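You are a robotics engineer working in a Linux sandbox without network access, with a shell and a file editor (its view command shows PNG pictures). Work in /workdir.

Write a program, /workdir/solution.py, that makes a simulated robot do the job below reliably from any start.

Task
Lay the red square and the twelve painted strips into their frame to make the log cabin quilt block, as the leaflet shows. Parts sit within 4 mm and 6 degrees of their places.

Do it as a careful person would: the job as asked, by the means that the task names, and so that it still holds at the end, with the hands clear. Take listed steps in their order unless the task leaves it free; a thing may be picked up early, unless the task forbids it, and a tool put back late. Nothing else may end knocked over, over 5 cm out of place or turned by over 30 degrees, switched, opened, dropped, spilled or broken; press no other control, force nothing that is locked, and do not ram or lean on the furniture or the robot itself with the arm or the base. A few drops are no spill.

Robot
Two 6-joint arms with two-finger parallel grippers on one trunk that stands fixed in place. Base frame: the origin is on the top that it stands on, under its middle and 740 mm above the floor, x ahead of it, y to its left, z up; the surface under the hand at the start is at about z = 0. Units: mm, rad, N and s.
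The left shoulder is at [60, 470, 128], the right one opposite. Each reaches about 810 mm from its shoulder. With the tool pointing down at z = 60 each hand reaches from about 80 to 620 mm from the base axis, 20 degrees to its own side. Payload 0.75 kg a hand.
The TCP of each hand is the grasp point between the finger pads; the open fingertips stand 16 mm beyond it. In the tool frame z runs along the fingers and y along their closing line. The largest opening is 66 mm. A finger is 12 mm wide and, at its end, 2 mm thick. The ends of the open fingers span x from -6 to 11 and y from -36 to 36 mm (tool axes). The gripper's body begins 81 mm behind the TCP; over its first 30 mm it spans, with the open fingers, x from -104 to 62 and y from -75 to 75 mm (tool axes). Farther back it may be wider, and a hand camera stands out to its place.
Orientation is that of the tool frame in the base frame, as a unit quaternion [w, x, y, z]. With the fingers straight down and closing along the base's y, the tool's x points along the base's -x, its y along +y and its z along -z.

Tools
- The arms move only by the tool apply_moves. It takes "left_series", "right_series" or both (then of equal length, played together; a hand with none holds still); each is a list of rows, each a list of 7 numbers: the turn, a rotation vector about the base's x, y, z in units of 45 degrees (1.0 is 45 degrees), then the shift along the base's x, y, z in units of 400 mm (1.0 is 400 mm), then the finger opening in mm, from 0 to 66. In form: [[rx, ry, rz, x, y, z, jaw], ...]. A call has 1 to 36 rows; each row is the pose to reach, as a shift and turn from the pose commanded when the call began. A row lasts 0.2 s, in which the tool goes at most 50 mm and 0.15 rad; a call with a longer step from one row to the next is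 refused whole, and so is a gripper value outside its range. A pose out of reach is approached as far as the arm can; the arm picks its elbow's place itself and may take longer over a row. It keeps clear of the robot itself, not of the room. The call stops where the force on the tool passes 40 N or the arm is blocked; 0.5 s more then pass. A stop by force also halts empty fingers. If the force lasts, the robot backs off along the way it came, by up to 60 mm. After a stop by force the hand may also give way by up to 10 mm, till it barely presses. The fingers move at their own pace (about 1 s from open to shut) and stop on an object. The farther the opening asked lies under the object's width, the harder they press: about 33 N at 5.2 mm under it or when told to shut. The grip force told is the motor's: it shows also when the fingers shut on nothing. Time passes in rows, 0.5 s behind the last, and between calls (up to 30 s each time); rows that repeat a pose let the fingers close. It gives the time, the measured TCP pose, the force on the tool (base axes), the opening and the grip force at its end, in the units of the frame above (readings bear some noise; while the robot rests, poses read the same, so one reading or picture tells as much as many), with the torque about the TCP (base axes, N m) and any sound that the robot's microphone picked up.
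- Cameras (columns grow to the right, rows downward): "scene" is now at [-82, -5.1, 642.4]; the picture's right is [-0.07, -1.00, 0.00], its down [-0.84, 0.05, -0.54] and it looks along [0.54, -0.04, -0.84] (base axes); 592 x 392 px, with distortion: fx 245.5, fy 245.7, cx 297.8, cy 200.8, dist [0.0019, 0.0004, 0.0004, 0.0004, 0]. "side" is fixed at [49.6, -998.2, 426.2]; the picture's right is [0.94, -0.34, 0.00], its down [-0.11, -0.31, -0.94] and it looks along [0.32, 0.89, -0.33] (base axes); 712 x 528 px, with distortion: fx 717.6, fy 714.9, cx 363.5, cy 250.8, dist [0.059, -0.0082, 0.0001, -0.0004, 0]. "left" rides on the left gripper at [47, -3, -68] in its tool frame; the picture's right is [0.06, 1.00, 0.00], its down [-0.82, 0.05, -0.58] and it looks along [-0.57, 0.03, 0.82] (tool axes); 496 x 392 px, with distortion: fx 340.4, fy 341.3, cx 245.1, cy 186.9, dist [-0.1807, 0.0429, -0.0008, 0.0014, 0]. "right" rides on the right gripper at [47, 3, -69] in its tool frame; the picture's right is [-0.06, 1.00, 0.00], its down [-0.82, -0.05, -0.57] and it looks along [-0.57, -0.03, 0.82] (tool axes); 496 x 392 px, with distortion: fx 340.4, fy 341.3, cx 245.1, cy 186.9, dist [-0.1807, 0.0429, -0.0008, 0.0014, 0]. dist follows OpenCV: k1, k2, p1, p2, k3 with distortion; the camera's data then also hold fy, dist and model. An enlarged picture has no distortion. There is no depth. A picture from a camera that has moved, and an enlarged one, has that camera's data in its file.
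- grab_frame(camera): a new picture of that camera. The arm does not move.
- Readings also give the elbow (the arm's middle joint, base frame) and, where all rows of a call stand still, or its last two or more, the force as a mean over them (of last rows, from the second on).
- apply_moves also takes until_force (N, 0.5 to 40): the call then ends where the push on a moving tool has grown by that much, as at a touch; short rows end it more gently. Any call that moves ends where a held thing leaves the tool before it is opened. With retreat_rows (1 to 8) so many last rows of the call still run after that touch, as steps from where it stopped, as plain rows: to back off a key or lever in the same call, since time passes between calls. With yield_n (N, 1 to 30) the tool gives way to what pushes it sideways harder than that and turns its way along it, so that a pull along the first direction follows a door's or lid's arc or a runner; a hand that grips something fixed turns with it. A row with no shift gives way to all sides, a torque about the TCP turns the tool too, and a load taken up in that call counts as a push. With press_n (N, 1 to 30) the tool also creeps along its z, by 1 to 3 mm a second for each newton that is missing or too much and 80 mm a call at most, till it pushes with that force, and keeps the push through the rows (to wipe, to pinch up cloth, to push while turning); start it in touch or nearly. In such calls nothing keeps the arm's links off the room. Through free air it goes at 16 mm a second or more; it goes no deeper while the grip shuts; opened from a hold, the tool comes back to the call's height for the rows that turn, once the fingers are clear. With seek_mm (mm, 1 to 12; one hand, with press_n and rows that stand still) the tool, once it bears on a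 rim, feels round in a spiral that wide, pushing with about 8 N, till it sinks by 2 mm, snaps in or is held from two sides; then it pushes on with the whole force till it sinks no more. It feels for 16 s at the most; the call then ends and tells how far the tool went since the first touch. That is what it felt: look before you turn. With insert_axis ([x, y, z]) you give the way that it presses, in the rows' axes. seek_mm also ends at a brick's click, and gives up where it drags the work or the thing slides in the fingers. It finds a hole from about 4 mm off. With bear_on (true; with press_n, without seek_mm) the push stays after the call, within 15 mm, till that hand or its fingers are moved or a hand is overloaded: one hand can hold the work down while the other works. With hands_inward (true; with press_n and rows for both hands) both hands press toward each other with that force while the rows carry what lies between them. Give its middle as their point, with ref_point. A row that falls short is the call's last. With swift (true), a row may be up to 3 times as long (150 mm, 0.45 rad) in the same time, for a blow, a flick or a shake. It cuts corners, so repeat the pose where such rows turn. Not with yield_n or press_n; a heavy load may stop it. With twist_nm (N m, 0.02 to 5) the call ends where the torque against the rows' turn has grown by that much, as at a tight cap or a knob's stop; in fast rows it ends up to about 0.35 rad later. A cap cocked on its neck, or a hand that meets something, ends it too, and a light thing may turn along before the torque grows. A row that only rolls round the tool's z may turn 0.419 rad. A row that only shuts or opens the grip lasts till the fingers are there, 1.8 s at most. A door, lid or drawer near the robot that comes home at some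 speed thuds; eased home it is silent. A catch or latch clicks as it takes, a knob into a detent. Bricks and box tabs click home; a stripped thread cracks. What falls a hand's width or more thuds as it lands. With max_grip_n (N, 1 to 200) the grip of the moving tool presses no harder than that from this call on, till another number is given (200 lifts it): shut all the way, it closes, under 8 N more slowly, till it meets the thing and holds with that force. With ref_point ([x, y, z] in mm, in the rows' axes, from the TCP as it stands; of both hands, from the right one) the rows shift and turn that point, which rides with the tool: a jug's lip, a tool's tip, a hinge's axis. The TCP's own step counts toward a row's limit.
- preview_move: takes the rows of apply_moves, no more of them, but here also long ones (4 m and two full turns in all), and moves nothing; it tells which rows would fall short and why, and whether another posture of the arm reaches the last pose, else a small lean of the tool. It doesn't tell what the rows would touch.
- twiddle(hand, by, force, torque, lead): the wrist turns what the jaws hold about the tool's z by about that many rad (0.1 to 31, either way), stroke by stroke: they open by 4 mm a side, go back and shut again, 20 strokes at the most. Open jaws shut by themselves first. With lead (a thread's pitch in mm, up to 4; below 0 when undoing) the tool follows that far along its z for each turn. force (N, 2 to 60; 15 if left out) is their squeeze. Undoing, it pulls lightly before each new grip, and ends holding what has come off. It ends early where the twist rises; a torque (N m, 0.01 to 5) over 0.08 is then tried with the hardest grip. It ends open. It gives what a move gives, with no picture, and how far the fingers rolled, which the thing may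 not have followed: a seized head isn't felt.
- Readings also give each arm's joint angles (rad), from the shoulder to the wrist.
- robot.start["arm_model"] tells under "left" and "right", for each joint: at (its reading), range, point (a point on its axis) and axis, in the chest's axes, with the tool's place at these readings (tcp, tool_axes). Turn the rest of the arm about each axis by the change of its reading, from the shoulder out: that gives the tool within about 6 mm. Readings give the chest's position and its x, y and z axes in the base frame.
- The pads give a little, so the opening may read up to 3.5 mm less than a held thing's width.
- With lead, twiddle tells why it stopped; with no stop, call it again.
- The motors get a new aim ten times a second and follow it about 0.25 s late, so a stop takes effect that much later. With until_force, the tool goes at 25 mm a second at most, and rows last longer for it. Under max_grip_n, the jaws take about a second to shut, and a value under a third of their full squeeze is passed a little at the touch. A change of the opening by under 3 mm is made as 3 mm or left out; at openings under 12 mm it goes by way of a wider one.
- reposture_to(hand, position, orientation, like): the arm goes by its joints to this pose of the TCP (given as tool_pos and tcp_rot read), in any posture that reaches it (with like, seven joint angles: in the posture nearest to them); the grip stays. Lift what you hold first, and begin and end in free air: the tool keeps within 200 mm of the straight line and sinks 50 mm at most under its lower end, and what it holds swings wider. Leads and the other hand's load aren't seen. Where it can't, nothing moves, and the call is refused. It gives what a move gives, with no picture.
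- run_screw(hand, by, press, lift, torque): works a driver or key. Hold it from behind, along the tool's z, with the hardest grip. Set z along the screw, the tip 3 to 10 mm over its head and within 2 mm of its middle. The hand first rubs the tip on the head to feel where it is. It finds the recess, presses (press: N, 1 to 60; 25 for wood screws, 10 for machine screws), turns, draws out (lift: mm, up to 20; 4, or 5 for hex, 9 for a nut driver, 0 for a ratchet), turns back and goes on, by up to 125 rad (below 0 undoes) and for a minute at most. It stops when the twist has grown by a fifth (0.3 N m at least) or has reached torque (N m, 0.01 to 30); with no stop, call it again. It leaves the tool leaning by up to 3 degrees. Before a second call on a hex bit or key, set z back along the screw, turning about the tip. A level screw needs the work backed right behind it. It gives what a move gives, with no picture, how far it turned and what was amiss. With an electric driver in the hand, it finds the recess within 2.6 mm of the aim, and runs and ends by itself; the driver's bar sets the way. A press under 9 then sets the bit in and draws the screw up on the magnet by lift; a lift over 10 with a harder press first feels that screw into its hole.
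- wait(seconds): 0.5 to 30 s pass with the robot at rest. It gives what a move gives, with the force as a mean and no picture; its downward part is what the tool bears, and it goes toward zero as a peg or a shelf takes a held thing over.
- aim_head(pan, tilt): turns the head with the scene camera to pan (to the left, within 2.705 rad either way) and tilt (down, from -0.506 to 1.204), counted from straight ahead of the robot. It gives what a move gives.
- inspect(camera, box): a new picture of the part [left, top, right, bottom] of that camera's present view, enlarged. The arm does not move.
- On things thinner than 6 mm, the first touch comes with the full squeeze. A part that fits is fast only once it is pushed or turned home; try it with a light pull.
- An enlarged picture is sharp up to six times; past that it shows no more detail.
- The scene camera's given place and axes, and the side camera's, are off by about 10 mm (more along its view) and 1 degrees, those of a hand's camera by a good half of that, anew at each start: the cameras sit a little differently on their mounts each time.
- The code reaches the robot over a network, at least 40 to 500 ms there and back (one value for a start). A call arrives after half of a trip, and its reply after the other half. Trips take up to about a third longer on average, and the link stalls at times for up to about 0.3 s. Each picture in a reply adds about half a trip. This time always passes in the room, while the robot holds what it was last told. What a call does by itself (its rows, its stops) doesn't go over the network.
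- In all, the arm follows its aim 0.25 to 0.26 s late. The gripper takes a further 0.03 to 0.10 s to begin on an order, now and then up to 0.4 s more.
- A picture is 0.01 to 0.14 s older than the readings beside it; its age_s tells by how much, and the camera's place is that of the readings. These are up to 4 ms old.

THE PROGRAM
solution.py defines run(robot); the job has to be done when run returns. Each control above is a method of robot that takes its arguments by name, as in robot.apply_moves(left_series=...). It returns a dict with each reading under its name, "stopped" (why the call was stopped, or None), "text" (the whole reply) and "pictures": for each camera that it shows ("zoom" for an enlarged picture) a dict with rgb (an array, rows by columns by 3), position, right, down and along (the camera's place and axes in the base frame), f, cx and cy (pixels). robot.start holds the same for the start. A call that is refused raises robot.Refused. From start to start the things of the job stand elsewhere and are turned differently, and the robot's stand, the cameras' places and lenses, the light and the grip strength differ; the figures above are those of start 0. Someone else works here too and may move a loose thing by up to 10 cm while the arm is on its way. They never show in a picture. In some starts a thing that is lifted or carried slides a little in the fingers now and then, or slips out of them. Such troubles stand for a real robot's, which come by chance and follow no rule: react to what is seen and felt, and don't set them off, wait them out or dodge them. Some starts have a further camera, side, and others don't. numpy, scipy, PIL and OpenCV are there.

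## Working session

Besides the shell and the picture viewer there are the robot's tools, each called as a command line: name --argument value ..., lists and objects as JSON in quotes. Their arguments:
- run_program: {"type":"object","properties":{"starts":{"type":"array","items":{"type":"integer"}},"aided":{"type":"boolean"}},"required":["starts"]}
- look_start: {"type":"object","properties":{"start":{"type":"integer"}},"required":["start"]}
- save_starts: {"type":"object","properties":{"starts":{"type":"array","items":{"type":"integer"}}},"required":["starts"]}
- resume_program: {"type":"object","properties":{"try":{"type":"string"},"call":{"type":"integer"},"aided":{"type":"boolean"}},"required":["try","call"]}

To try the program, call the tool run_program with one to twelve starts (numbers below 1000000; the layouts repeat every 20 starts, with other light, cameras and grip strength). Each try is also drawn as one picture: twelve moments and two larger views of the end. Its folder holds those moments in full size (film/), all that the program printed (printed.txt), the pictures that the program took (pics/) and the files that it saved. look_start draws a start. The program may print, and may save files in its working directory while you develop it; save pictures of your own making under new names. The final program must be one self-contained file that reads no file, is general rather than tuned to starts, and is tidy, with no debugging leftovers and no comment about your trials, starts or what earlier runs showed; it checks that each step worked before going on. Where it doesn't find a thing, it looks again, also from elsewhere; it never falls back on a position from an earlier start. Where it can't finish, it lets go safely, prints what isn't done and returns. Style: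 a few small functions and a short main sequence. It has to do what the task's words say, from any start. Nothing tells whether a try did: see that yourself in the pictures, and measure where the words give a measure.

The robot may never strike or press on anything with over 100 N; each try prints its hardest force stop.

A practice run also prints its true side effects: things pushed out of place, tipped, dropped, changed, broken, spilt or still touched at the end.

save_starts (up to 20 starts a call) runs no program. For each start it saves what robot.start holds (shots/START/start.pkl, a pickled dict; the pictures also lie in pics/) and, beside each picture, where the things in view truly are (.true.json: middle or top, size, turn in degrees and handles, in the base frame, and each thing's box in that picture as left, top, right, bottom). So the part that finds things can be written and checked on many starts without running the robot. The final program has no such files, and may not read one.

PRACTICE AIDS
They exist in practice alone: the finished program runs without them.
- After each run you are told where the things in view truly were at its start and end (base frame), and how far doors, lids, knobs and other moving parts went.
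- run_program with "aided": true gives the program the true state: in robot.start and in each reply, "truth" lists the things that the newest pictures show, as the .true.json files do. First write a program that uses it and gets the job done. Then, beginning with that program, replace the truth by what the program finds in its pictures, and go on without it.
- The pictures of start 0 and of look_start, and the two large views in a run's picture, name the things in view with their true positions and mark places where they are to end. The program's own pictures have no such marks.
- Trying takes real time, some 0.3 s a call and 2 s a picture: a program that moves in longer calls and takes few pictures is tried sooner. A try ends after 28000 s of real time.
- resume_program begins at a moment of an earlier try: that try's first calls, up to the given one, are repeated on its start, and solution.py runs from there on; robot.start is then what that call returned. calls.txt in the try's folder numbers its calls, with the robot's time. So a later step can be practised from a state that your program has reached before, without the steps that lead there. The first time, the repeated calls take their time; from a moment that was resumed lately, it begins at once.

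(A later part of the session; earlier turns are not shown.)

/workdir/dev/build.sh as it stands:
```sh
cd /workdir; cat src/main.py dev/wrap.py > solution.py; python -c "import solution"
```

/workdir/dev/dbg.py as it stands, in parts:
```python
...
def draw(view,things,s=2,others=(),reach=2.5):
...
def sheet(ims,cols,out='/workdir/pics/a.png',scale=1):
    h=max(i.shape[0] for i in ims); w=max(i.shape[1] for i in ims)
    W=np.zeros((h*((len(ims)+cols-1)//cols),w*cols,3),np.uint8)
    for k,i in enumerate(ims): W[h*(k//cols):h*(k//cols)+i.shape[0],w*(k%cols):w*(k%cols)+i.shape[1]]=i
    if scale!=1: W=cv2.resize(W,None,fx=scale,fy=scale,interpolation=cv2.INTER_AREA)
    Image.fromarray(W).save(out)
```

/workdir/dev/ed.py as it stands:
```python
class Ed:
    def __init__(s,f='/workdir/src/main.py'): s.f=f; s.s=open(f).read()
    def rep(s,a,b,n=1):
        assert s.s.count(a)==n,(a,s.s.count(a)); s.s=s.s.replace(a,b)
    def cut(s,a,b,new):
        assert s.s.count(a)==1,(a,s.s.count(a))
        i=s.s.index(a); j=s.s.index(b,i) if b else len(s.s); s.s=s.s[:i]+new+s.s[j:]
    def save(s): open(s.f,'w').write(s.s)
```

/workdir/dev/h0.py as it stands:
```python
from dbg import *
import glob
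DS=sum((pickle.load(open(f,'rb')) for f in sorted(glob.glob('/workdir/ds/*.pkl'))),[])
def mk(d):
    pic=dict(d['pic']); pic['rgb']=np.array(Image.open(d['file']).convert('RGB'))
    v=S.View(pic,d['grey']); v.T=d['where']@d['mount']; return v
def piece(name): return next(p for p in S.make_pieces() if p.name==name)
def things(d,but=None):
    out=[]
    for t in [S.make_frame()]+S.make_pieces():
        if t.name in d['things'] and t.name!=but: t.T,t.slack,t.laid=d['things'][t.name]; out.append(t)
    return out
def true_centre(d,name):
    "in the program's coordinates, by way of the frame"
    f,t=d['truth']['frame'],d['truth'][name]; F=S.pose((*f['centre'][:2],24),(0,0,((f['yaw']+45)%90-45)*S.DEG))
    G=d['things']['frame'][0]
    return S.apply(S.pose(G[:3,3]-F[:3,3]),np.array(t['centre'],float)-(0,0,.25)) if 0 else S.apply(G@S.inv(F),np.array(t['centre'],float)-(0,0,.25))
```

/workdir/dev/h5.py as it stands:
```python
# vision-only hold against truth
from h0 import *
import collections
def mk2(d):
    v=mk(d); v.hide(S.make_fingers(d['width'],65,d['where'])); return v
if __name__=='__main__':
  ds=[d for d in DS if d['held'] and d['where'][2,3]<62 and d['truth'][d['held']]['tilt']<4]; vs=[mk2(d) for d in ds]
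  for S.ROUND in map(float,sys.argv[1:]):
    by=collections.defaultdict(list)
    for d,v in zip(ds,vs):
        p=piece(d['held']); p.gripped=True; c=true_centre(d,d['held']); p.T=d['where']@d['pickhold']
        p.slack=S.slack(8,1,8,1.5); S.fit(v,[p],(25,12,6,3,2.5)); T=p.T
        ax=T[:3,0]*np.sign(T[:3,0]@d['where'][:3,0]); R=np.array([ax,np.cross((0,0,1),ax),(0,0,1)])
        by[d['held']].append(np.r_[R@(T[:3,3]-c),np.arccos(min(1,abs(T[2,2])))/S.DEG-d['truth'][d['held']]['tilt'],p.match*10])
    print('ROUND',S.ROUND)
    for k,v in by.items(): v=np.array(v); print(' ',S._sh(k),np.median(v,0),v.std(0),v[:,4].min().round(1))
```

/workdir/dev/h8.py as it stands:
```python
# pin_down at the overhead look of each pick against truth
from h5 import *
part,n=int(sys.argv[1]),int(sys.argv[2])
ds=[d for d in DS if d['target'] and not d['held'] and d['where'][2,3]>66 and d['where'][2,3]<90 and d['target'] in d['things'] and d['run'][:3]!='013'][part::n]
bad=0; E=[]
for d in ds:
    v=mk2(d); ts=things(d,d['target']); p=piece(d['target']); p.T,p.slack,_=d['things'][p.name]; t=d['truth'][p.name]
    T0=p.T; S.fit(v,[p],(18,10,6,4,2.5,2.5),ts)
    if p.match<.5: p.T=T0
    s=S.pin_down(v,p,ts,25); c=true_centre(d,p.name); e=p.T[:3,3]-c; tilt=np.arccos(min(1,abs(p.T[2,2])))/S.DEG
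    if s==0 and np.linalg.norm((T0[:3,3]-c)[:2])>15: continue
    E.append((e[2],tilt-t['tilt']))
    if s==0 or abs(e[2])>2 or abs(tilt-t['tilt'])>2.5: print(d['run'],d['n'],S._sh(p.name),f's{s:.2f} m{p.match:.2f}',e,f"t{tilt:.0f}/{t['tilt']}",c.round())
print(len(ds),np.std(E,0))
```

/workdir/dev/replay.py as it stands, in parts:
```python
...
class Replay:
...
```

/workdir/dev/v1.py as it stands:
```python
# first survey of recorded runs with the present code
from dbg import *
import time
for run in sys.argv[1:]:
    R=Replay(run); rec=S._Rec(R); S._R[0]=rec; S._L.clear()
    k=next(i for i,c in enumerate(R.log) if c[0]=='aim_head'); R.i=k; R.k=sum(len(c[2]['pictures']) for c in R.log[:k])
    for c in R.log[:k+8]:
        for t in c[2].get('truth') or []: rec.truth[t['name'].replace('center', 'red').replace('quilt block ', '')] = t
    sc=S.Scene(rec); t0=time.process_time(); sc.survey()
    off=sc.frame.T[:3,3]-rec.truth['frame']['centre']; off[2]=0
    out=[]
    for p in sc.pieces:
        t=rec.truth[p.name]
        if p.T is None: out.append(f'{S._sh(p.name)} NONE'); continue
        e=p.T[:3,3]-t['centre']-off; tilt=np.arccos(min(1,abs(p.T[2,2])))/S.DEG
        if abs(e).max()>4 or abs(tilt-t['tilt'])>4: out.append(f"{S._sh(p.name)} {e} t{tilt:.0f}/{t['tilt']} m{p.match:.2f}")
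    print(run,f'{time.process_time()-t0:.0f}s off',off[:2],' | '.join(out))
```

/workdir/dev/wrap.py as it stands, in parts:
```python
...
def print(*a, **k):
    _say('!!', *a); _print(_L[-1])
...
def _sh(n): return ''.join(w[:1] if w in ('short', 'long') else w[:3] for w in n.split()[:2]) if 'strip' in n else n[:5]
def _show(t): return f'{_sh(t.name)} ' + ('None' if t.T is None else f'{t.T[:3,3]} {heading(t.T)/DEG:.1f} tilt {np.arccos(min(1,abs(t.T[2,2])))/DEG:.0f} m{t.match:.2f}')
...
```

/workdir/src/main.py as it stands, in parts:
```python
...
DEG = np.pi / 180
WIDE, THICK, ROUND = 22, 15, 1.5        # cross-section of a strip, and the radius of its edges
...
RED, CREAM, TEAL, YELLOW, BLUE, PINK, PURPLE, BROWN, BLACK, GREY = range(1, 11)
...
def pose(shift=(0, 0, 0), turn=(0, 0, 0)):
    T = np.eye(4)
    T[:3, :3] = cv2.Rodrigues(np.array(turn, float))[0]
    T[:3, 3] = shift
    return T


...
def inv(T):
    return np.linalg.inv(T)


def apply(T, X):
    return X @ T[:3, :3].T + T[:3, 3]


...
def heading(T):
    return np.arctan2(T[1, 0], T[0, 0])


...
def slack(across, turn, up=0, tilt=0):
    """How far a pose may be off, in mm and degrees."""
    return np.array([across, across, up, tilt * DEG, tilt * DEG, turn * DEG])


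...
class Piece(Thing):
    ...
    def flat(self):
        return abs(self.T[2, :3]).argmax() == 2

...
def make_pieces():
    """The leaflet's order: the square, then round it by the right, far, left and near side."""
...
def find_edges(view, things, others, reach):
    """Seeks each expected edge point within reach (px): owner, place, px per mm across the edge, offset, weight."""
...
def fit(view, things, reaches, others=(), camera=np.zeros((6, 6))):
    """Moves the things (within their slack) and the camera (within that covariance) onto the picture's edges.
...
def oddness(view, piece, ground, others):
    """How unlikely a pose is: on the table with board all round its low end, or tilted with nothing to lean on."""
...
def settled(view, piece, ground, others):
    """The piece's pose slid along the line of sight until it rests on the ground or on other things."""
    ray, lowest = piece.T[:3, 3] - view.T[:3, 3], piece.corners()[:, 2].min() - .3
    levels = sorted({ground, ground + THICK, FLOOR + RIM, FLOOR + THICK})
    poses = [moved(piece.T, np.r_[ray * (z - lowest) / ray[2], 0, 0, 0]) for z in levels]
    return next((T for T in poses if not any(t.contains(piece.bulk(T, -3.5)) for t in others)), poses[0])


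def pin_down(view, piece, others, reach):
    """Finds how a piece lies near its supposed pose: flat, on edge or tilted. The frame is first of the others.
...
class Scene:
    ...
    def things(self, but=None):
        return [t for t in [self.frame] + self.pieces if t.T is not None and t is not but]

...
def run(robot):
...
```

View /workdir/pics/a.png

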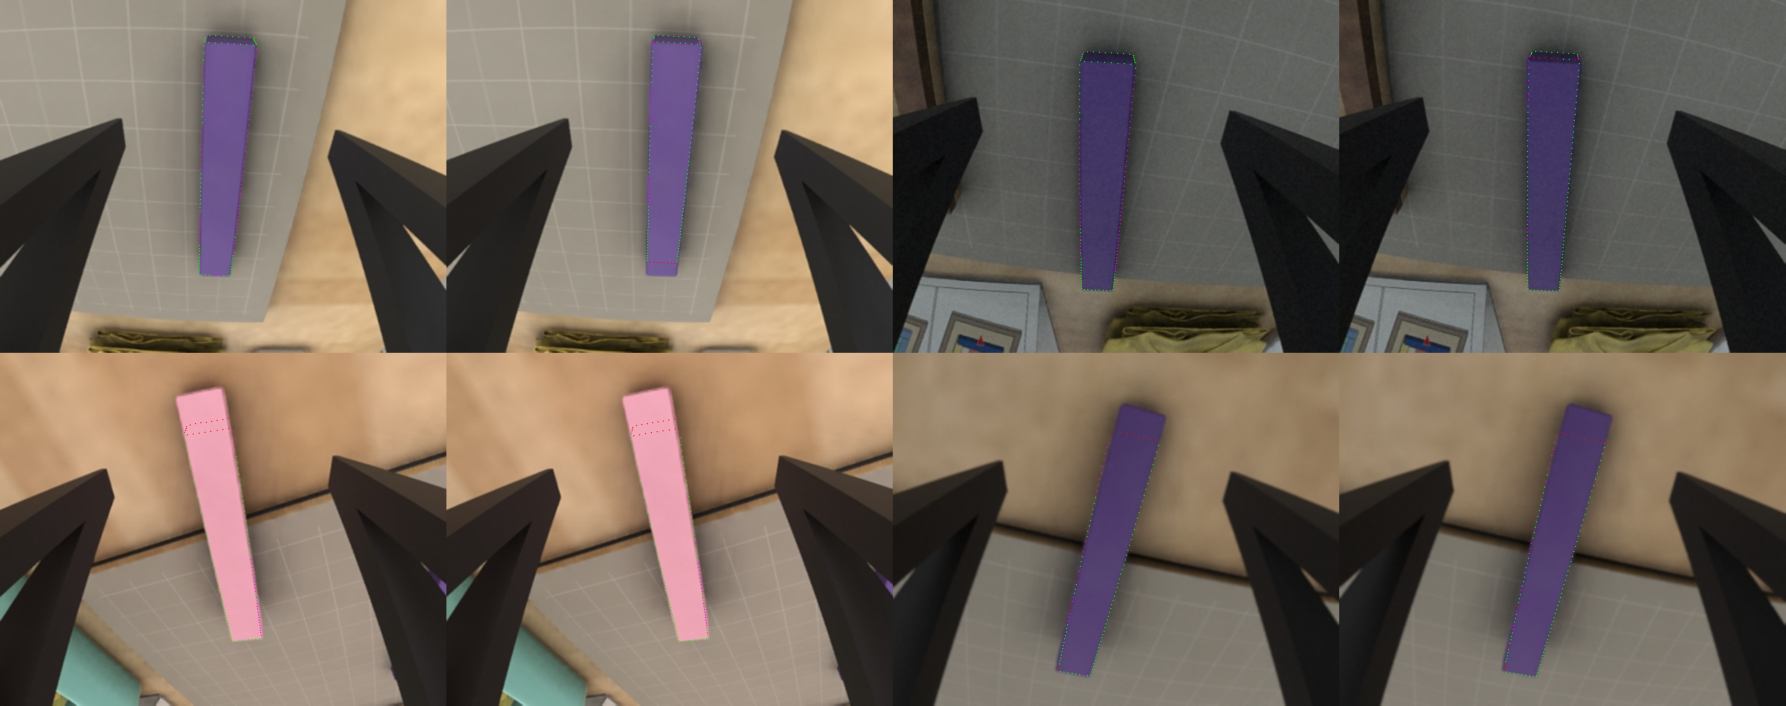

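```bash
cd /workdir/dev; cat > h10.py <<'E'
# mean outward offset of the long edges, by colour and distance
from h5 import *
ds=[d for d in DS if d['target'] and not d['held'] and d['where'][2,3]<90 and d['target'] in d['things'] and d['run'][:3]!='013' and d['truth'][d['target']]['tilt']==0 and d['truth'][d['target']]['centre'][2]==21]
by=collections.defaultdict(list)
for d in ds:
    v=mk2(d); ts=things(d,d['target']); p=piece(d['target']); T=d['things'][p.name][0]; c=true_centre(d,p.name)
    if np.linalg.norm(T[:3,3]-c)>8: continue
    p.T=S.pose((*T[:2,3],20.35),(0,0,S.heading(T))); p.slack=S.slack(4,3)
    S.fit(v,[p],(18,10,6,4,2.5,2.5),ts)
    o,X,sl,off,w=S.find_edges(v,[p],ts,4); L=S.apply(S.inv(p.T),X); g=np.linalg.norm(sl,axis=1)
    top=(L[:,2]>5)&(w>0); a=top&(L[:,1]>p.size[1]/2-2)&(abs(L[:,0])<p.size[0]/2-2); b=top&(L[:,1]<-p.size[1]/2+2)&(abs(L[:,0])<p.size[0]/2-2)
    e1=top&(L[:,0]>p.size[0]/2-1);e2=top&(L[:,0]<-p.size[0]/2+1)
    if a.sum()>5 and b.sum()>5:
        by[p.name,d['where'][2,3]>60].append([(np.median(off[a])+np.median(off[b]))/2,(np.median(off[a]/g[a])+np.median(off[b]/g[b]))/2,(np.median(off[e1]/g[e1])+np.median(off[e2]/g[e2]))/2 if e1.sum()>2 and e2.sum()>2 else np.nan,p.match])
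np.set_printoptions(precision=2)
for p in S.make_pieces():
    print(S._sh(p.name),*[(len(by[p.name,k]),np.nanmedian(by[p.name,k],0),np.nanstd(by[p.name,k],0)[0].round(2)) for k in (True,False) if by[p.name,k]])
E
python h10.py 2>&1 | grep -v Warn | sed 's/array//g; s/np.float64//g'
```

```text
  print(S._sh(p.name),*[(len(by[p.name,k]),np.nanmedian(by[p.name,k],0),np.nanstd(by[p.name,k],0)[0].round(2)) for k in (True,False) if by[p.name,k]])
  var = nanvar(a, axis=axis, dtype=dtype, out=out, ddof=ddof,
red s (24, ([-0.15, -0.07, -0.02,  1.  ]), (0.21)) (19, ([0.12, 0.03, 0.03, 1.  ]), (0.16))
scre (24, ([0.46, 0.2 , 0.02, 1.  ]), (0.11)) (22, ([0.56, 0.17, 0.02, 0.98]), (0.22))
lcre (25, ([0.39, 0.17, 0.03, 1.  ]), (0.13)) (22, ([0.51, 0.16, 0.02, 0.94]), (0.26))
stea (24, ([-0.72, -0.3 ,  0.03,  0.99]), (0.18)) (24, ([-0.8 , -0.23,  0.1 ,  0.96]), (0.29))
ltea (20, ([-0.54, -0.24,  0.22,  0.99]), (0.17)) (20, ([-0.09, -0.03,   nan,  0.99]), (0.4))
syel (24, ([-0.45, -0.21,  0.07,  1.  ]), (0.23)) (21, ([-0.33, -0.12,  0.15,  1.  ]), (0.23))
lyel (20, ([-0.42, -0.2 ,  0.1 ,  1.  ]), (0.13)) (21, ([-0.4 , -0.14,   nan,  1.  ]), (0.26))
sblu (23, ([-0.79, -0.38,  0.18,  0.93]), (0.24)) (21, ([-0.78, -0.25,  0.36,  0.93]), (0.33))
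lblu (21, ([-0.76, -0.37,  0.23,  0.98]), (0.19)) (21, ([-0.83, -0.3 ,   nan,  0.91]), (0.28))
spin (24, ([-0.48, -0.22,  0.2 ,  0.99]), (0.28)) (24, ([-0.45, -0.16,   nan,  0.99]), (0.32))
lpin (21, ([-0.37, -0.2 ,  0.27,  1.  ]), (0.13)) (20, ([-0.37, -0.12,   nan,  1.  ]), (0.15))
spur (33, ([-1.03, -0.52,  0.27,  0.84]), (0.39)) (22, ([-0.77, -0.25,   nan,  0.93]), (0.41))
lpur (37, ([-1.08, -0.53,  0.55,  0.82]), (0.22)) (20, ([-0.4 , -0.12,   nan,  0.89]), (0.36))
```

```bash
cd /workdir; cat > /tmp/e.py <<'E'
import sys; sys.path.insert(0,'/workdir/dev')
from ed import Ed
e=Ed()
e.rep('''        rounding = ROUND * (1 - .7 * abs(normals @ out[..., None]).sum((1, 2))) * (rim & (thing.colour not in (CREAM, BROWN, BLACK)))
''','''        rounding = ROUND * (1 - .7 * abs(normals @ out[..., None]).sum((1, 2)))
        rounding -= SHADE * (top.any(1) & (not thing.gripped))
        rounding *= rim & (thing.colour not in (CREAM, BROWN, BLACK))
''')
e.rep('''TABLE, BOARD, FLOOR = 0''','''SHADE = .3                              # how much of a lying part's rounded edge is lost in its shadow
TABLE, BOARD, FLOOR = 0''')
e.save()
E
python /tmp/e.py; sh dev/build.sh; cd dev; cat > h11.py <<'E'
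from h5 import *
want=[a.split(':') for a in sys.argv[1:]]
old=S.oddness
def odd(v,p,g,o):
    r=old(v,p,g,o); print('   ',g,S._show(p),f'odd {r:.2f}'); return r
S.oddness=odd
for d in DS:
    if [d['run'][-3:],str(d['n'])] in want:
        v=mk2(d); ts=things(d,d['target']); p=piece(d['target']); p.T,p.slack,_=d['things'][p.name]
        print(d['run'],d['n'],d['hand'],'prior',S._show(p),'true',true_centre(d,p.name),d['truth'][p.name]['tilt'])
        S.fit(v,[p],(18,10,6,4,2.5,2.5),ts); S.pin_down(v,p,ts,25)
E
python h11.py 426:364 426:394 309:344 310:400
```

```text
014_start309 344 left prior spur [385.8 349.7  20.4] 0.4 tilt 0 m0.00 true [385.5 349.3  20.7] 0
    13 spur [383.  349.3  20.4] 0.4 tilt 0 m0.80 odd 0.00
    0 spur [385.4 350.1   7.4] 0.6 tilt 0 m0.78 odd 0.30
    13 spur [380.4 349.2  23.3] 0.5 tilt 3 m0.69 odd 0.20
    0 spur [390.7 350.    9.9] 0.5 tilt 1 m0.66 odd 0.30
    13 spur [381.5 350.   23.9] 3.1 tilt 90 m0.26 odd 0.00
    0 spur [384.5 350.4  10.9] 3.8 tilt 90 m0.27 odd 0.30
    13 spur [381.9 351.4  24.3] 0.6 tilt 20 m0.72 odd 0.20
    0 spur [387.5 351.7  11.9] 0.2 tilt 15 m0.52 odd 0.30
    13 spur [382.1 347.7  23.8] 0.5 tilt 16 m0.73 odd 0.20
    0 spur [388.4 349.   10.9] 0.3 tilt 11 m0.46 odd 0.30
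    13 spur [386.3 349.5  22.1] 0.7 tilt 4 m0.65 odd 0.20
    0 spur [386.1 350.2   9.5] 0.6 tilt 2 m0.70 odd 0.30
    13 spur [377.2 348.9  25.1] 0.5 tilt 5 m0.55 odd 0.20
    0 spur [387.8 350.   10.3] 0.5 tilt 1 m0.66 odd 0.30
    13 spur [377.7 349.   26.5] 0.7 tilt 71 m0.57 odd 0.20
    0 spur [384.5 349.8  13.9] 0.5 tilt 64 m0.59 odd 0.09
    13 spur [375.7 349.6  26.5] 0.4 tilt 66 m0.57 odd 0.20
    0 spur [382.7 350.1  16.2] 0.3 tilt 60 m0.61 odd 0.30
    13 spur [332.  342.2  90.5] 95.1 tilt 90 m0.16 odd 0.20
    0 spur [342.5 349.7  76.9] -91.2 tilt 90 m0.15 odd 0.30
014_start310 400 left prior spur [497.9 132.9  20.4] 6.4 tilt 0 m0.00 true [498.5 132.5  20.8] 0
    13 spur [497.3 132.7  20.4] 6.5 tilt 0 m0.82 odd 0.00
    0 spur [500.7 133.6   7.4] 6.2 tilt 0 m0.67 odd 0.30
    13 spur [493.9 132.5  23.4] 6.7 tilt 3 m0.50 odd 0.20
    0 spur [502.8 133.6  10.8] 6.3 tilt 2 m0.70 odd 0.30
    13 spur [495.1 135.   23.9] 6.5 tilt 90 m0.41 odd 0.00
    0 spur [499.1 132.9  10.9] 4.9 tilt 90 m0.05 odd 0.30
    13 spur [495.4 134.7  24.2] 6.6 tilt 20 m0.72 odd 0.20
    0 spur [506.1 135.5  10. ] 6.2 tilt 13 m0.44 odd 0.30
    13 spur [495.4 130.7  23.7] 6.4 tilt 19 m0.68 odd 0.20
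    0 spur [505.7 132.6  11. ] 5.9 tilt 14 m0.39 odd 0.30
    13 spur [492.3 132.4  23.2] 6.6 tilt 2 m0.54 odd 0.20
    0 spur [500.7 133.4  10. ] 6.6 tilt 3 m0.75 odd 0.30
    13 spur [493.4 132.4  22.8] 6.7 tilt 2 m0.58 odd 0.20
    0 spur [503.3 133.7  10.6] 6.3 tilt 2 m0.69 odd 0.30
    13 spur [491.2 131.8  26. ] 6.8 tilt 69 m0.57 odd 0.20
    0 spur [499.5 132.8  15.1] 6.5 tilt 62 m0.60 odd 0.30
    13 spur [491.3 132.4  26.6] 6.5 tilt 68 m0.55 odd 0.20
    0 spur [499.2 133.4  15.4] 6.4 tilt 62 m0.60 odd 0.30
    13 spur [438.2 132.   90.6] -63.2 tilt 88 m0.21 odd 0.20
    0 spur [452.5 122.8  77.7] 63.1 tilt 87 m0.26 odd 0.30
016_start426 364 right prior lpin [ 431.7 -531.9   20.4] 71.3 tilt 0 m0.00 true [ 427.6 -541.4   19.7] 10
    13 lpin [ 430.5 -528.7   20.4] 76.9 tilt 0 m0.65 odd 0.00
    0 lpin [ 434.6 -509.5    7.4] 79.0 tilt 0 m0.32 odd 0.11
    13 lpin [ 428.6 -536.4   24.2] 77.5 tilt 6 m0.80 odd 0.20
    0 lpin [ 435.5 -518.6    8.2] 76.6 tilt 5 m0.42 odd 0.13
    13 lpin [ 429.3 -544.    23.9] 76.8 tilt 90 m0.46 odd 0.00
    0 lpin [ 434.8 -531.    10.9] 76.8 tilt 90 m0.43 odd 0.07
    13 lpin [ 428.2 -533.    23.3] 76.8 tilt 17 m0.40 odd 0.20
    0 lpin [ 432.3 -525.3   12. ] 77.1 tilt 11 m0.39 odd 0.06
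    13 lpin [ 430.2 -535.3   26. ] 77.4 tilt 20 m0.64 odd 0.20
    0 lpin [ 437.1 -516.9   10.7] 76.6 tilt 17 m0.44 odd 0.09
    13 lpin [ 423.4 -551.5   29.4] 78.0 tilt 8 m0.86 odd 0.26
    0 lpin [ 433.8 -520.2    8.6] 76.1 tilt 2 m0.16 odd 0.09
    13 lpin [ 425.  -546.9   28.4] 78.1 tilt 7 m0.80 odd 0.26
    0 lpin [ 428.6 -539.8   15.9] 78.2 tilt 7 m0.61 odd 0.00
    13 lpin [ 424.1 -549.6   34.9] 77.8 tilt 56 m0.22 odd 0.26
    0 lpin [ 430.  -532.4   20.8] 78.1 tilt 51 m0.58 odd 0.00
    13 lpin [ 424.8 -551.1   35.6] 77.6 tilt 61 m0.05 odd 0.26
    0 lpin [ 429.2 -533.6   21.9] 78.0 tilt 58 m0.53 odd 0.00
    13 lpin [ 413.8 -586.4   90.3] 6.9 tilt 89 m0.03 odd 0.26
    0 lpin [ 419.  -574.3   77.3] 32.8 tilt 89 m0.42 odd 0.20
016_start426 394 left prior spur [341.9 347.3  20.4] 100.8 tilt 0 m0.00 true [339.2 347.   19.8] 9
    13 spur [339.7 338.1  20.4] 90.5 tilt 0 m0.83 odd 0.00
    0 spur [342.6 321.2   7.4] 90.6 tilt 0 m0.46 odd 0.09
    13 spur [338.2 353.5  28.8] 89.3 tilt 7 m0.67 odd 0.26
    0 spur [342.3 329.8   8.6] 90.6 tilt 2 m0.42 odd 0.09
    13 spur [341.7 347.2  23.9] 90.6 tilt 90 m0.50 odd 0.00
    0 spur [344.6 330.3  10.9] 90.6 tilt 90 m0.46 odd 0.06
    13 spur [337.8 351.1  27.1] 89.6 tilt 7 m0.86 odd 0.26
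    0 spur [341.4 334.7  10.6] 90.3 tilt 4 m0.44 odd 0.04
    13 spur [339.8 353.6  31.1] 89.3 tilt 21 m0.69 odd 0.26
    0 spur [341.7 346.9  18.6] 89.4 tilt 17 m0.67 odd 0.00
    13 spur [333.6 359.8  49.6] 85.6 tilt 23 m0.34 odd 0.26
    0 spur [340.5 347.2  16.1] 89.4 tilt 6 m0.62 odd 0.00
    13 spur [339.2 345.1  21.9] 90.6 tilt 1 m0.60 odd 0.00
    0 spur [340.7 344.9  14. ] 89.6 tilt 5 m0.56 odd 0.00
    13 spur [338.2 356.8  35. ] 89.5 tilt 59 m0.41 odd 0.26
    0 spur [339.9 350.9  23.2] 89.0 tilt 55 m0.60 odd 0.00
    13 spur [338.7 360.3  36.1] 88.4 tilt 67 m0.05 odd 0.26
    0 spur [339.3 343.9  23.1] 89.4 tilt 59 m0.30 odd 0.00
    13 spur [332.3 387.3  90.2] 23.8 tilt 89 m0.03 odd 0.26
    0 spur [334.5 378.6  77.2] 22.2 tilt 89 m0.02 odd 0.20
```

```bash
cd /workdir; cat > /tmp/e.py <<'E'
import sys; sys.path.insert(0,'/workdir/dev')
from ed import Ed
e=Ed()
e.rep('''    tilts = (25, 0), (-25, 0), (0, 20), (0, -20), (60, 0), (-60, 0), (0, 90)
''','''    tipped = np.arctan2(2 * BOARD, piece.size[0]) / DEG         # over the board's edge
    tilts = (0, tipped), (0, -tipped), (25, 0), (-25, 0), (60, 0), (-60, 0), (0, 90)
''')
e.save()
E
python /tmp/e.py; sh dev/build.sh; cd dev; python h11.py 426:364 426:394 | awk '/prior/ || NR%21>=8 && NR%21<=11';  sed -i "s/and d\['run'\]\[:3\]!='013'\]/and not (d['run'][-3:]=='303' and d['n']>390) and not (d['run'][-3:]=='415' and d['n']>500)]/" h8.py; (python h8.py 0 2 > /tmp/a0 & python h8.py 1 2 > /tmp/a1; wait); cat /tmp/a0 /tmp/a1
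```

```text
016_start426 364 right prior lpin [ 431.7 -531.9   20.4] 71.3 tilt 0 m0.00 true [ 427.6 -541.4   19.7] 10
    13 lpin [ 424.5 -548.9   28.2] 77.9 tilt 6 m0.85 odd 0.26
    0 lpin [ 435.3 -518.6    9.1] 76.7 tilt 5 m0.40 odd 0.12
    13 lpin [ 425.  -547.    28.5] 78.1 tilt 7 m0.80 odd 0.26
    0 lpin [ 428.5 -540.1   16.1] 78.2 tilt 7 m0.58 odd 0.00
016_start426 394 left prior spur [341.9 347.3  20.4] 100.8 tilt 0 m0.00 true [339.2 347.   19.8] 9
    13 spur [338.2 353.4  28.7] 89.3 tilt 6 m0.66 odd 0.26
    0 spur [340.5 347.3  16.2] 89.5 tilt 6 m0.62 odd 0.00
    13 spur [338.6 350.7  25.1] 89.6 tilt 4 m0.93 odd 0.26
    0 spur [342.  333.2   9.3] 90.5 tilt 1 m0.46 odd 0.09
013_start206 375 lpin s0.89 m0.89 [ 0.3  1.2 -2.8] t9/10 [ 439. -537.   20.]
013_start206 442 spur s0.99 m0.99 [-0.3  3.   2. ] t10/9 [328. 350.  20.]
016_start415 443 lpur s0.93 m0.92 [ 0.9 -0.7  2.2] t49/49 [342. -63.  36.]
291 [0.4 0.3]
013_start206 407 spur s0.96 m0.87 [  0.  -11.8   0.6] t0/9 [328. 350.  20.]
013_start206 427 spur s1.02 m0.93 [-0.2 -9.5  0.6] t0/9 [328. 350.  20.]
013_start206 437 spur s1.03 m0.94 [-0.2 -9.9  0.6] t0/9 [328. 350.  20.]
013_start206 447 spur s1.00 m0.99 [-0.1  3.3  2.2] t10/9 [328. 350.  20.]
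016_start406 350 lpin s0.86 m0.86 [ 1.4  4.5 -3.1] t7/10 [ 440. -549.   20.]
016_start415 152 ltea s0.84 m0.84 [-0.7 -0.5 -1.6] t14/17 [ 450. -526.   19.]
016_start426 364 lpin s0.74 m0.65 [ 2.9 12.6  0.6] t0/10 [ 428. -541.   20.]
016_start426 394 spur s0.92 m0.83 [ 0.4 -8.8  0.6] t0/9 [339. 347.  20.]
290 [0.4 1.3]
```

```bash
cd /workdir/dev; cat > h12.py <<'E'
from h5 import *
want=[a.split(':') for a in sys.argv[1:]]; ims=[]
for d in DS:
    if [d['run'][-3:],str(d['n'])] in want:
        v=mk2(d); ts=things(d,d['target']); p=piece(d['target']); p.T,p.slack,_=d['things'][p.name]
        S.fit(v,[p],(18,10,6,4,2.5,2.5),ts); flat=S.pose(p.T[:3,3],(0,0,S.heading(p.T)))
        print(d['run'],d['n'],'true',true_centre(d,p.name),d['truth'][p.name]['tilt'])
        for sg in (1,-1):
            p.T=flat@S.pose(turn=(0,sg*9.6*S.DEG,0))
            if S.oddness(v,p,0,ts)>.03: continue
            p.T=S.settled(v,p,0,ts); print(' start',S._show(p)); ims.append(draw(v,[p],others=ts,reach=25)); T0=p.T
            for up,tl in ((8,8),(2,8),(2,3),(0,0)):
                p.T=T0; p.slack=S.slack(8,8,up,tl); S.fit(v,[p],(25,12,4,2.5,2.5),ts); print('  ',up,tl,S._show(p))
                if (up,tl)==(8,8): ims.append(draw(v,[p],others=ts))
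sheet(ims,4,scale=.45)
E
python h12.py 426:364 426:394 206:407 406:350
```

```text
013_start206 407 true [327.5 350.4  19.8] 9
 start spur [327.5 338.6  20. ] 90.0 tilt 10 m0.88
   8 8 spur [327.6 350.   21.8] 90.2 tilt 7 m1.00
   2 8 spur [327.6 349.7  20.8] 90.2 tilt 8 m1.00
   2 3 spur [327.6 350.9  20.7] 90.3 tilt 9 m1.00
   0 0 spur [327.5 350.8  20. ] 90.2 tilt 10 m1.00
016_start406 350 true [ 440.2 -549.    19.7] 10
 start lpin [ 443.8 -533.5   20. ] 78.1 tilt 10 m0.80
   8 8 lpin [ 440.8 -547.3   21.6] 78.3 tilt 7 m0.93
   2 8 lpin [ 441.  -546.6   21.1] 78.3 tilt 7 m0.93
   2 3 lpin [ 440.7 -547.7   21.1] 78.4 tilt 8 m0.93
   0 0 lpin [ 440.2 -550.2   20. ] 78.5 tilt 10 m1.00
016_start426 364 true [ 427.6 -541.4   19.7] 10
 start lpin [ 430.5 -528.9   20. ] 76.9 tilt 10 m0.64
   8 8 lpin [ 426.2 -544.8   23.6] 78.0 tilt 7 m0.99
   2 8 lpin [ 427.7 -540.3   21.6] 77.8 tilt 6 m0.93
   2 3 lpin [ 426.4 -544.5   22.7] 78.0 tilt 7 m0.99
   0 0 lpin [ 427.1 -543.8   20. ] 78.6 tilt 10 m0.88
016_start426 394 true [339.2 347.   19.8] 9
 start spur [339.7 339.   20. ] 90.6 tilt 10 m0.78
   8 8 spur [339.2 350.6  22.5] 89.1 tilt 7 m0.97
   2 8 spur [339.4 350.5  21.4] 89.0 tilt 8 m0.97
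   2 3 spur [339.3 350.5  21.7] 89.1 tilt 7 m0.97
   0 0 spur [339.5 350.7  20. ] 88.6 tilt 10 m0.86
```

View /workdir/pics/a.png

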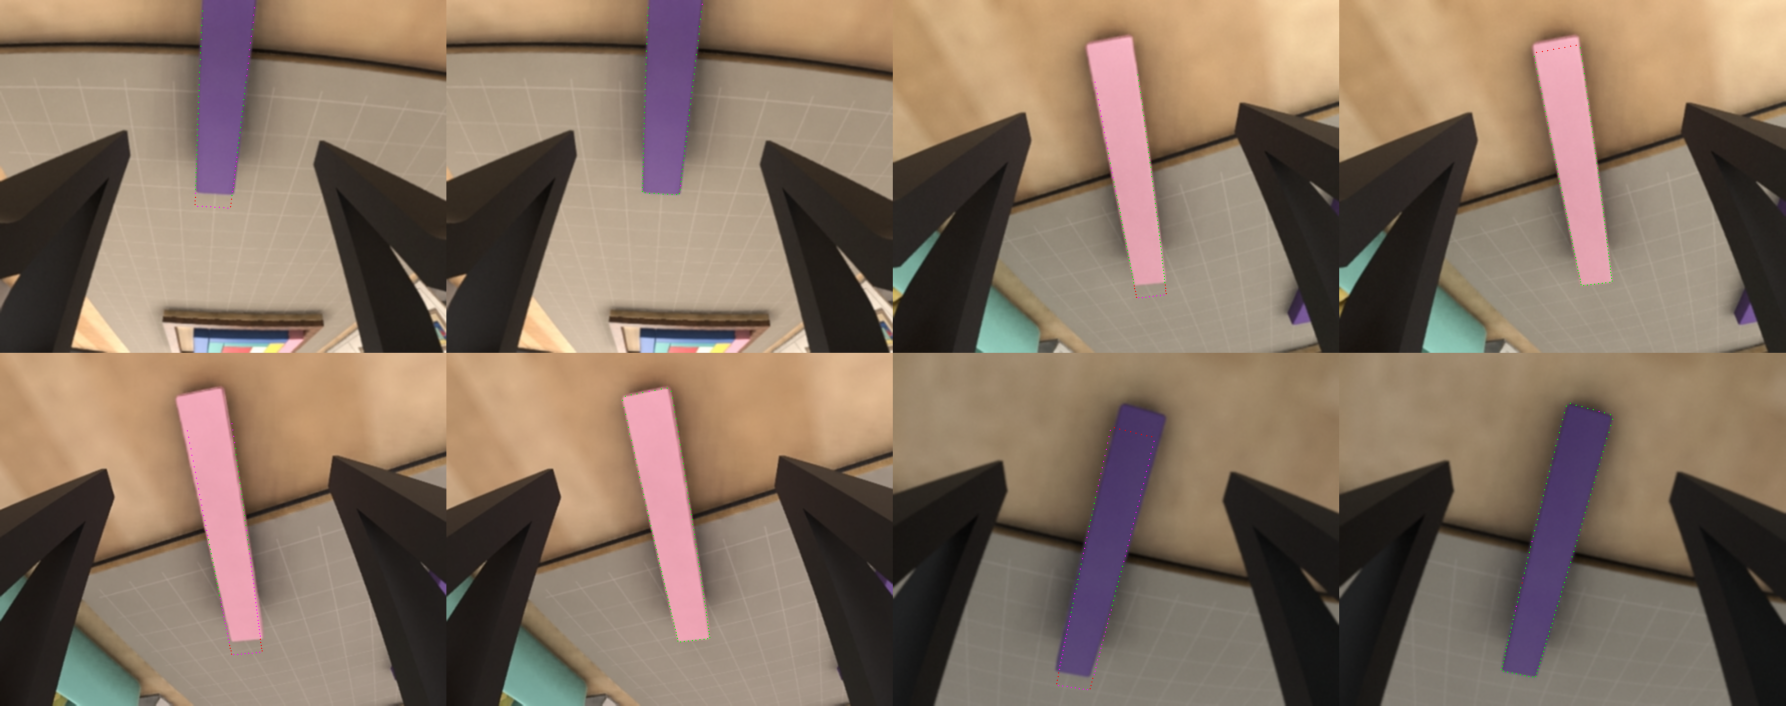

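```bash
cd /workdir; cat > /tmp/e.py <<'E'
import sys; sys.path.insert(0,'/workdir/dev')
from ed import Ed
e=Ed()
e.cut('''    guesses = [(flat, 0, .18), (piece.T''','''    grounds = [FLOOR]''','''    tipped = np.arctan2(2 * BOARD, piece.size[0]) / DEG         # over the board's edge
    tilts = [(90, 0, 0, .05), (0, tipped, 1, .05), (0, -tipped, 1, .05)]
    tilts += [(*tilt, 8, 0) for tilt in ((25, 0), (-25, 0), (0, 20), (0, -20), (60, 0), (-60, 0), (0, 90))]
    guesses = [(flat, 0, .18), (piece.T, 8, .02)]               # pose, freedom to tilt, and bonus for being likely
    guesses += [(flat @ pose(turn=(roll * DEG, pitch * DEG, 0)), free, bonus) for roll, pitch, free, bonus in tilts]
''')
e.save()
E
python /tmp/e.py; sh dev/build.sh; cd dev; (python h8.py 0 2 > /tmp/a0 & python h8.py 1 2 > /tmp/a1; wait); cat /tmp/a0 /tmp/a1
```

```text
016_start415 443 lpur s0.93 m0.92 [ 0.9 -0.7  2.2] t49/49 [342. -63.  36.]
291 [0.3 0.3]
013_start206 427 spur s1.02 m0.93 [-0.2 -9.5  0.6] t0/9 [328. 350.  20.]
013_start206 437 spur s1.03 m0.94 [-0.2 -9.9  0.6] t0/9 [328. 350.  20.]
013_start206 447 spur s1.00 m0.99 [-0.1  3.3  2.2] t10/9 [328. 350.  20.]
016_start426 394 spur s0.92 m0.83 [ 0.4 -8.8  0.6] t0/9 [339. 347.  20.]
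290 [0.3 1. ]
```

```bash
cd /workdir/dev; (python v1.py $(ls ../runs | grep '^014_') > /tmp/a0 & python v1.py $(ls ../runs | grep '^016_') > /tmp/a1; wait); cat /tmp/a0 /tmp/a1
```

```text
014_start300 13s off [-1.3  4.9] red s [-5.3 -1.6 -0.6] t0/0 m0.99 | scre [ 4.  -1.7 -0.6] t0/0 m1.00 | lcre [-6.7 -2.3 -0.6] t0/0 m1.00 | ltea [ 8.  -0.1 -0.6] t0/0 m0.98 | lblu [ 5.3 -0.5 -0.6] t0/0 m1.00 | spin [-4.8  1.8 -0.6] t0/0 m0.99 | lpin [ 4.6  0.6 -0.6] t0/0 m0.98 | spur [-7.1 -0.9 -0.6] t0/0 m0.99 | lpur [ 6.3 -0.5 -0.6] t0/0 m0.99
014_start303 12s off [ 6.6 -3.4] 
014_start304 12s off [  6.4 -11.2] 
014_start308 17s off [ -0.2 -18.6] lpin [ 9.  -1.5 -0.6] t0/0 m0.61
014_start309 11s off [-10.   -0.7] 
014_start310 10s off [13.4  0.1] 
014_start312 11s off [8.8 2.5] 
014_start313 10s off [-8.6 -2.6] 
014_start314 11s off [-9.5 -2.3] ltea [ 4.2 -0.1 -0.6] t0/0 m0.99
014_start316 13s off [ 4.7 -2.5] ltea [-4.2 -0.3 -0.6] t0/0 m0.98 | spin [ 4.1  0.4 -0.6] t0/0 m0.99 | spur [ 4.4  0.9 -0.6] t0/0 m1.00
014_start318 10s off [-15.4  -2.2] scre [-4.2  1.4 -0.6] t0/0 m1.00 | lcre [ 4.3  3.5 -0.6] t0/0 m1.00 | ltea [-4.8 -1.  -0.6] t0/0 m1.00 | spin [ 4.8  1.  -0.6] t0/0 m0.97 | spur [ 6.4  2.6 -0.6] t0/0 m0.98 | lpur [-5.9  0.1 -0.6] t0/0 m0.99
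014_start319 11s off [-1.8 -1.3] red s [ 5.8  2.9 -0.6] t0/0 m0.96 | ltea [-6.2  0.2 -0.6] t0/0 m0.99 | lblu [-4.1 -0.7 -0.6] t0/0 m1.00 | spur [ 6.   1.1 -0.6] t0/0 m1.00 | lpur [-4.9 -0.1 -0.6] t0/0 m1.00
016_start401 18s off [-10.8 -11.1] lblu [-12.2   6.9  12.9] t90/90 m0.70
016_start402 12s off [7.7 5.5] 
016_start403 12s off [15.   2.1] 
016_start405 14s off [ -5.7 -10.8] ltea [-7.4 -0.6 -0.5] t19/19 m0.64 | sblu [ 6.5  0.3 -0.6] t0/0 m1.00 | lblu [-4.6 -0.7 -0.6] t0/0 m1.00 | spur [ 6.5  2.7 -0.6] t0/0 m1.00 | lpur [-5.3 -0.2 -0.6] t0/0 m0.99
016_start406 20s off [  3.9 -15.3] red s [ 4.4  2.5 -0.6] t0/0 m0.99 | ltea [-5.2 -0.2 -0.6] t0/0 m0.98 | spin [ 4.6  0.7 -0.6] t0/0 m0.99 | lpin [-2.2  7.   0.4] t0/10 m0.64 | spur [ 6.4 -7.1  0.4] t0/10 m0.00
016_start407 11s off [ 0.7 -7.9] 
016_start410 11s off [  0.8 -18.3] red s [ 7.3  6.3 -0.6] t0/0 m1.00 | scre [-4.1  3.1 -0.6] t0/0 m1.00 | lcre [ 9.5  3.8 -0.6] t0/0 m1.00 | stea [-8.5  3.9 -0.6] t0/0 m0.99 | ltea [-11.9  -0.8  -0.6] t0/0 m0.96 | syel [ 5.8  2.5 -0.6] t0/0 m0.98 | lyel [-5.4  1.8 -0.6] t0/0 m0.99 | lblu [-7.5 -0.6 -0.6] t0/0 m0.99 | spin [ 8.5 -0.2 -0.6] t0/0 m1.00 | lpin [-5.8 -1.  -0.6] t0/0 m0.98 | spur [ 6.4 -1.3 -0.6] t0/0 m0.94 | lpur [-8.9  0.4 -0.6] t0/0 m1.00
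016_start411 16s off [10.2 -1.7] lpin [ 5.7 -2.9 -1.3] t19/22 m0.60
016_start415 14s off [7.9 9.9] red s [-0.2 -1.5 -3.1] t22/32 m0.97 | ltea [ 5.6  0.6 -3.3] t13/17 m0.00
016_start417 20s off [15.7  3.6] lpur [ 6.   0.5 -1.5] t21/22 m0.61
016_start421 18s off [1.5 2.8] lblu [-4.9 10.5 12.9] t90/90 m0.70
016_start426 25s off [-8.1 -7.7] red s [ 5.2  3.  -0.6] t0/0 m0.97 | stea [-4.5  1.6 -0.6] t0/0 m1.00 | ltea [-6.1 -0.1 -0.6] t0/0 m0.99 | spin [ 5.6  1.  -0.6] t0/0 m0.00 | lpin [-3.1  7.3  0.4] t0/10 m0.00 | spur [ 7.4 -6.6  0.4] t0/10 m0.00 | lpur [-4.3  0.7 -0.6] t0/0 m0.99
```

```bash
cd /workdir; cat > /tmp/e.py <<'E'
import sys; sys.path.insert(0,'/workdir/dev')
from ed import Ed
e=Ed()
e.rep("low = inside & ~np.isin(label, (piece.colour, BLACK)) & (","low = inside & (label != BLACK) & (")
e.save()
E
python /tmp/e.py; sh dev/build.sh; cd dev; python v1.py 016_start401 016_start421 013_start201 016_start405 016_start411; (python h8.py 0 2 > /tmp/a0 & python h8.py 1 2 > /tmp/a1; wait); cat /tmp/a0 /tmp/a1
```

```text
016_start401 17s off [-10.8 -11.1] lblu [-12.2   6.9  12.9] t90/90 m0.70
016_start421 18s off [1.5 2.8] lblu [-4.9 10.5 12.9] t90/90 m0.70
013_start201 16s off [5.6 2.1] lblu [-8.   9.2 12.9] t90/90 m0.69
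016_start405 13s off [ -5.7 -10.8] ltea [-7.4 -0.6 -0.5] t19/19 m0.64 | sblu [ 6.5  0.3 -0.6] t0/0 m1.00 | lblu [-4.6 -0.7 -0.6] t0/0 m1.00 | spur [ 6.5  2.7 -0.6] t0/0 m1.00 | lpur [-5.3 -0.2 -0.6] t0/0 m0.99
016_start411 16s off [10.2 -1.7] lpin [ 5.7 -2.9 -1.3] t19/22 m0.60
016_start415 443 lpur s0.93 m0.92 [ 0.9 -0.7  2.2] t49/49 [342. -63.  36.]
291 [0.3 0.3]
013_start206 427 spur s1.02 m0.93 [-0.2 -9.5  0.6] t0/9 [328. 350.  20.]
013_start206 437 spur s1.03 m0.94 [-0.2 -9.9  0.6] t0/9 [328. 350.  20.]
013_start206 447 spur s1.00 m0.99 [-0.1  3.3  2.2] t10/9 [328. 350.  20.]
016_start426 394 spur s0.92 m0.83 [ 0.4 -8.8  0.6] t0/9 [339. 347.  20.]
290 [0.3 1. ]
```

```bash
cd /workdir; grep -h "survey lblu" runs/016_start401/log.txt runs/016_start421/log.txt runs/013_start201/log.txt | head -5; grep -h "left\|right" runs/016_start401/log.txt | grep "lblu \[" | cut -c1-200
```

```text
[10] survey lblu [325. -464.4 10.9] -3.0 tilt 90 m0.64 err [-16. -13.4 -0.1]
[10] survey lblu [344.8 -446.5 10.9] -1.8 tilt 90 m0.65 err [3.8 4.5 -0.1]
[122] survey lblu [344.8 -446.5 10.9] -1.8 tilt 90 m0.65 err [3.8 4.5 -0.1]
[10] survey lblu [345.9 -448.4 11. ] -2.3 tilt 90 m0.67 err [4.9 2.6 0. ]
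[215] survey lblu [345.9 -448.4 11. ] -2.3 tilt 90 m0.69 err [4.9 2.6 0. ]
[274] PICKED right lblu [324.3 -463.6 10.9] -3.4 tilt 90 m1.00 grip [0. 5. 0.] lean 0 roll -90 hold [-2.8 4.3 0. ]
[282] REPLAN right lblu [79.4 -205.5 7.4] 0.2 tilt 0 m0.95 grip [0. 0. 1.1] lean -10 roll -12 hold False
[291] PICKED right lblu [80.1 -205.6 7.4] 0.2 tilt 0 m0.86 grip [0. 0. 1.5] lean 0 roll 0 hold [-1.1 -0. 1.2]
```

```bash
cd /workdir; sh dev/build.sh; cp src/main.py dev/main_018.py; cd dev; timeout 300 python - <<'E'
from dbg import *
import os; os.chdir('/tmp')
R=Replay('016_start402',60)
try: S.run(R)
except Done: print('ok',R.i)
E
```

```text
ok 60
```

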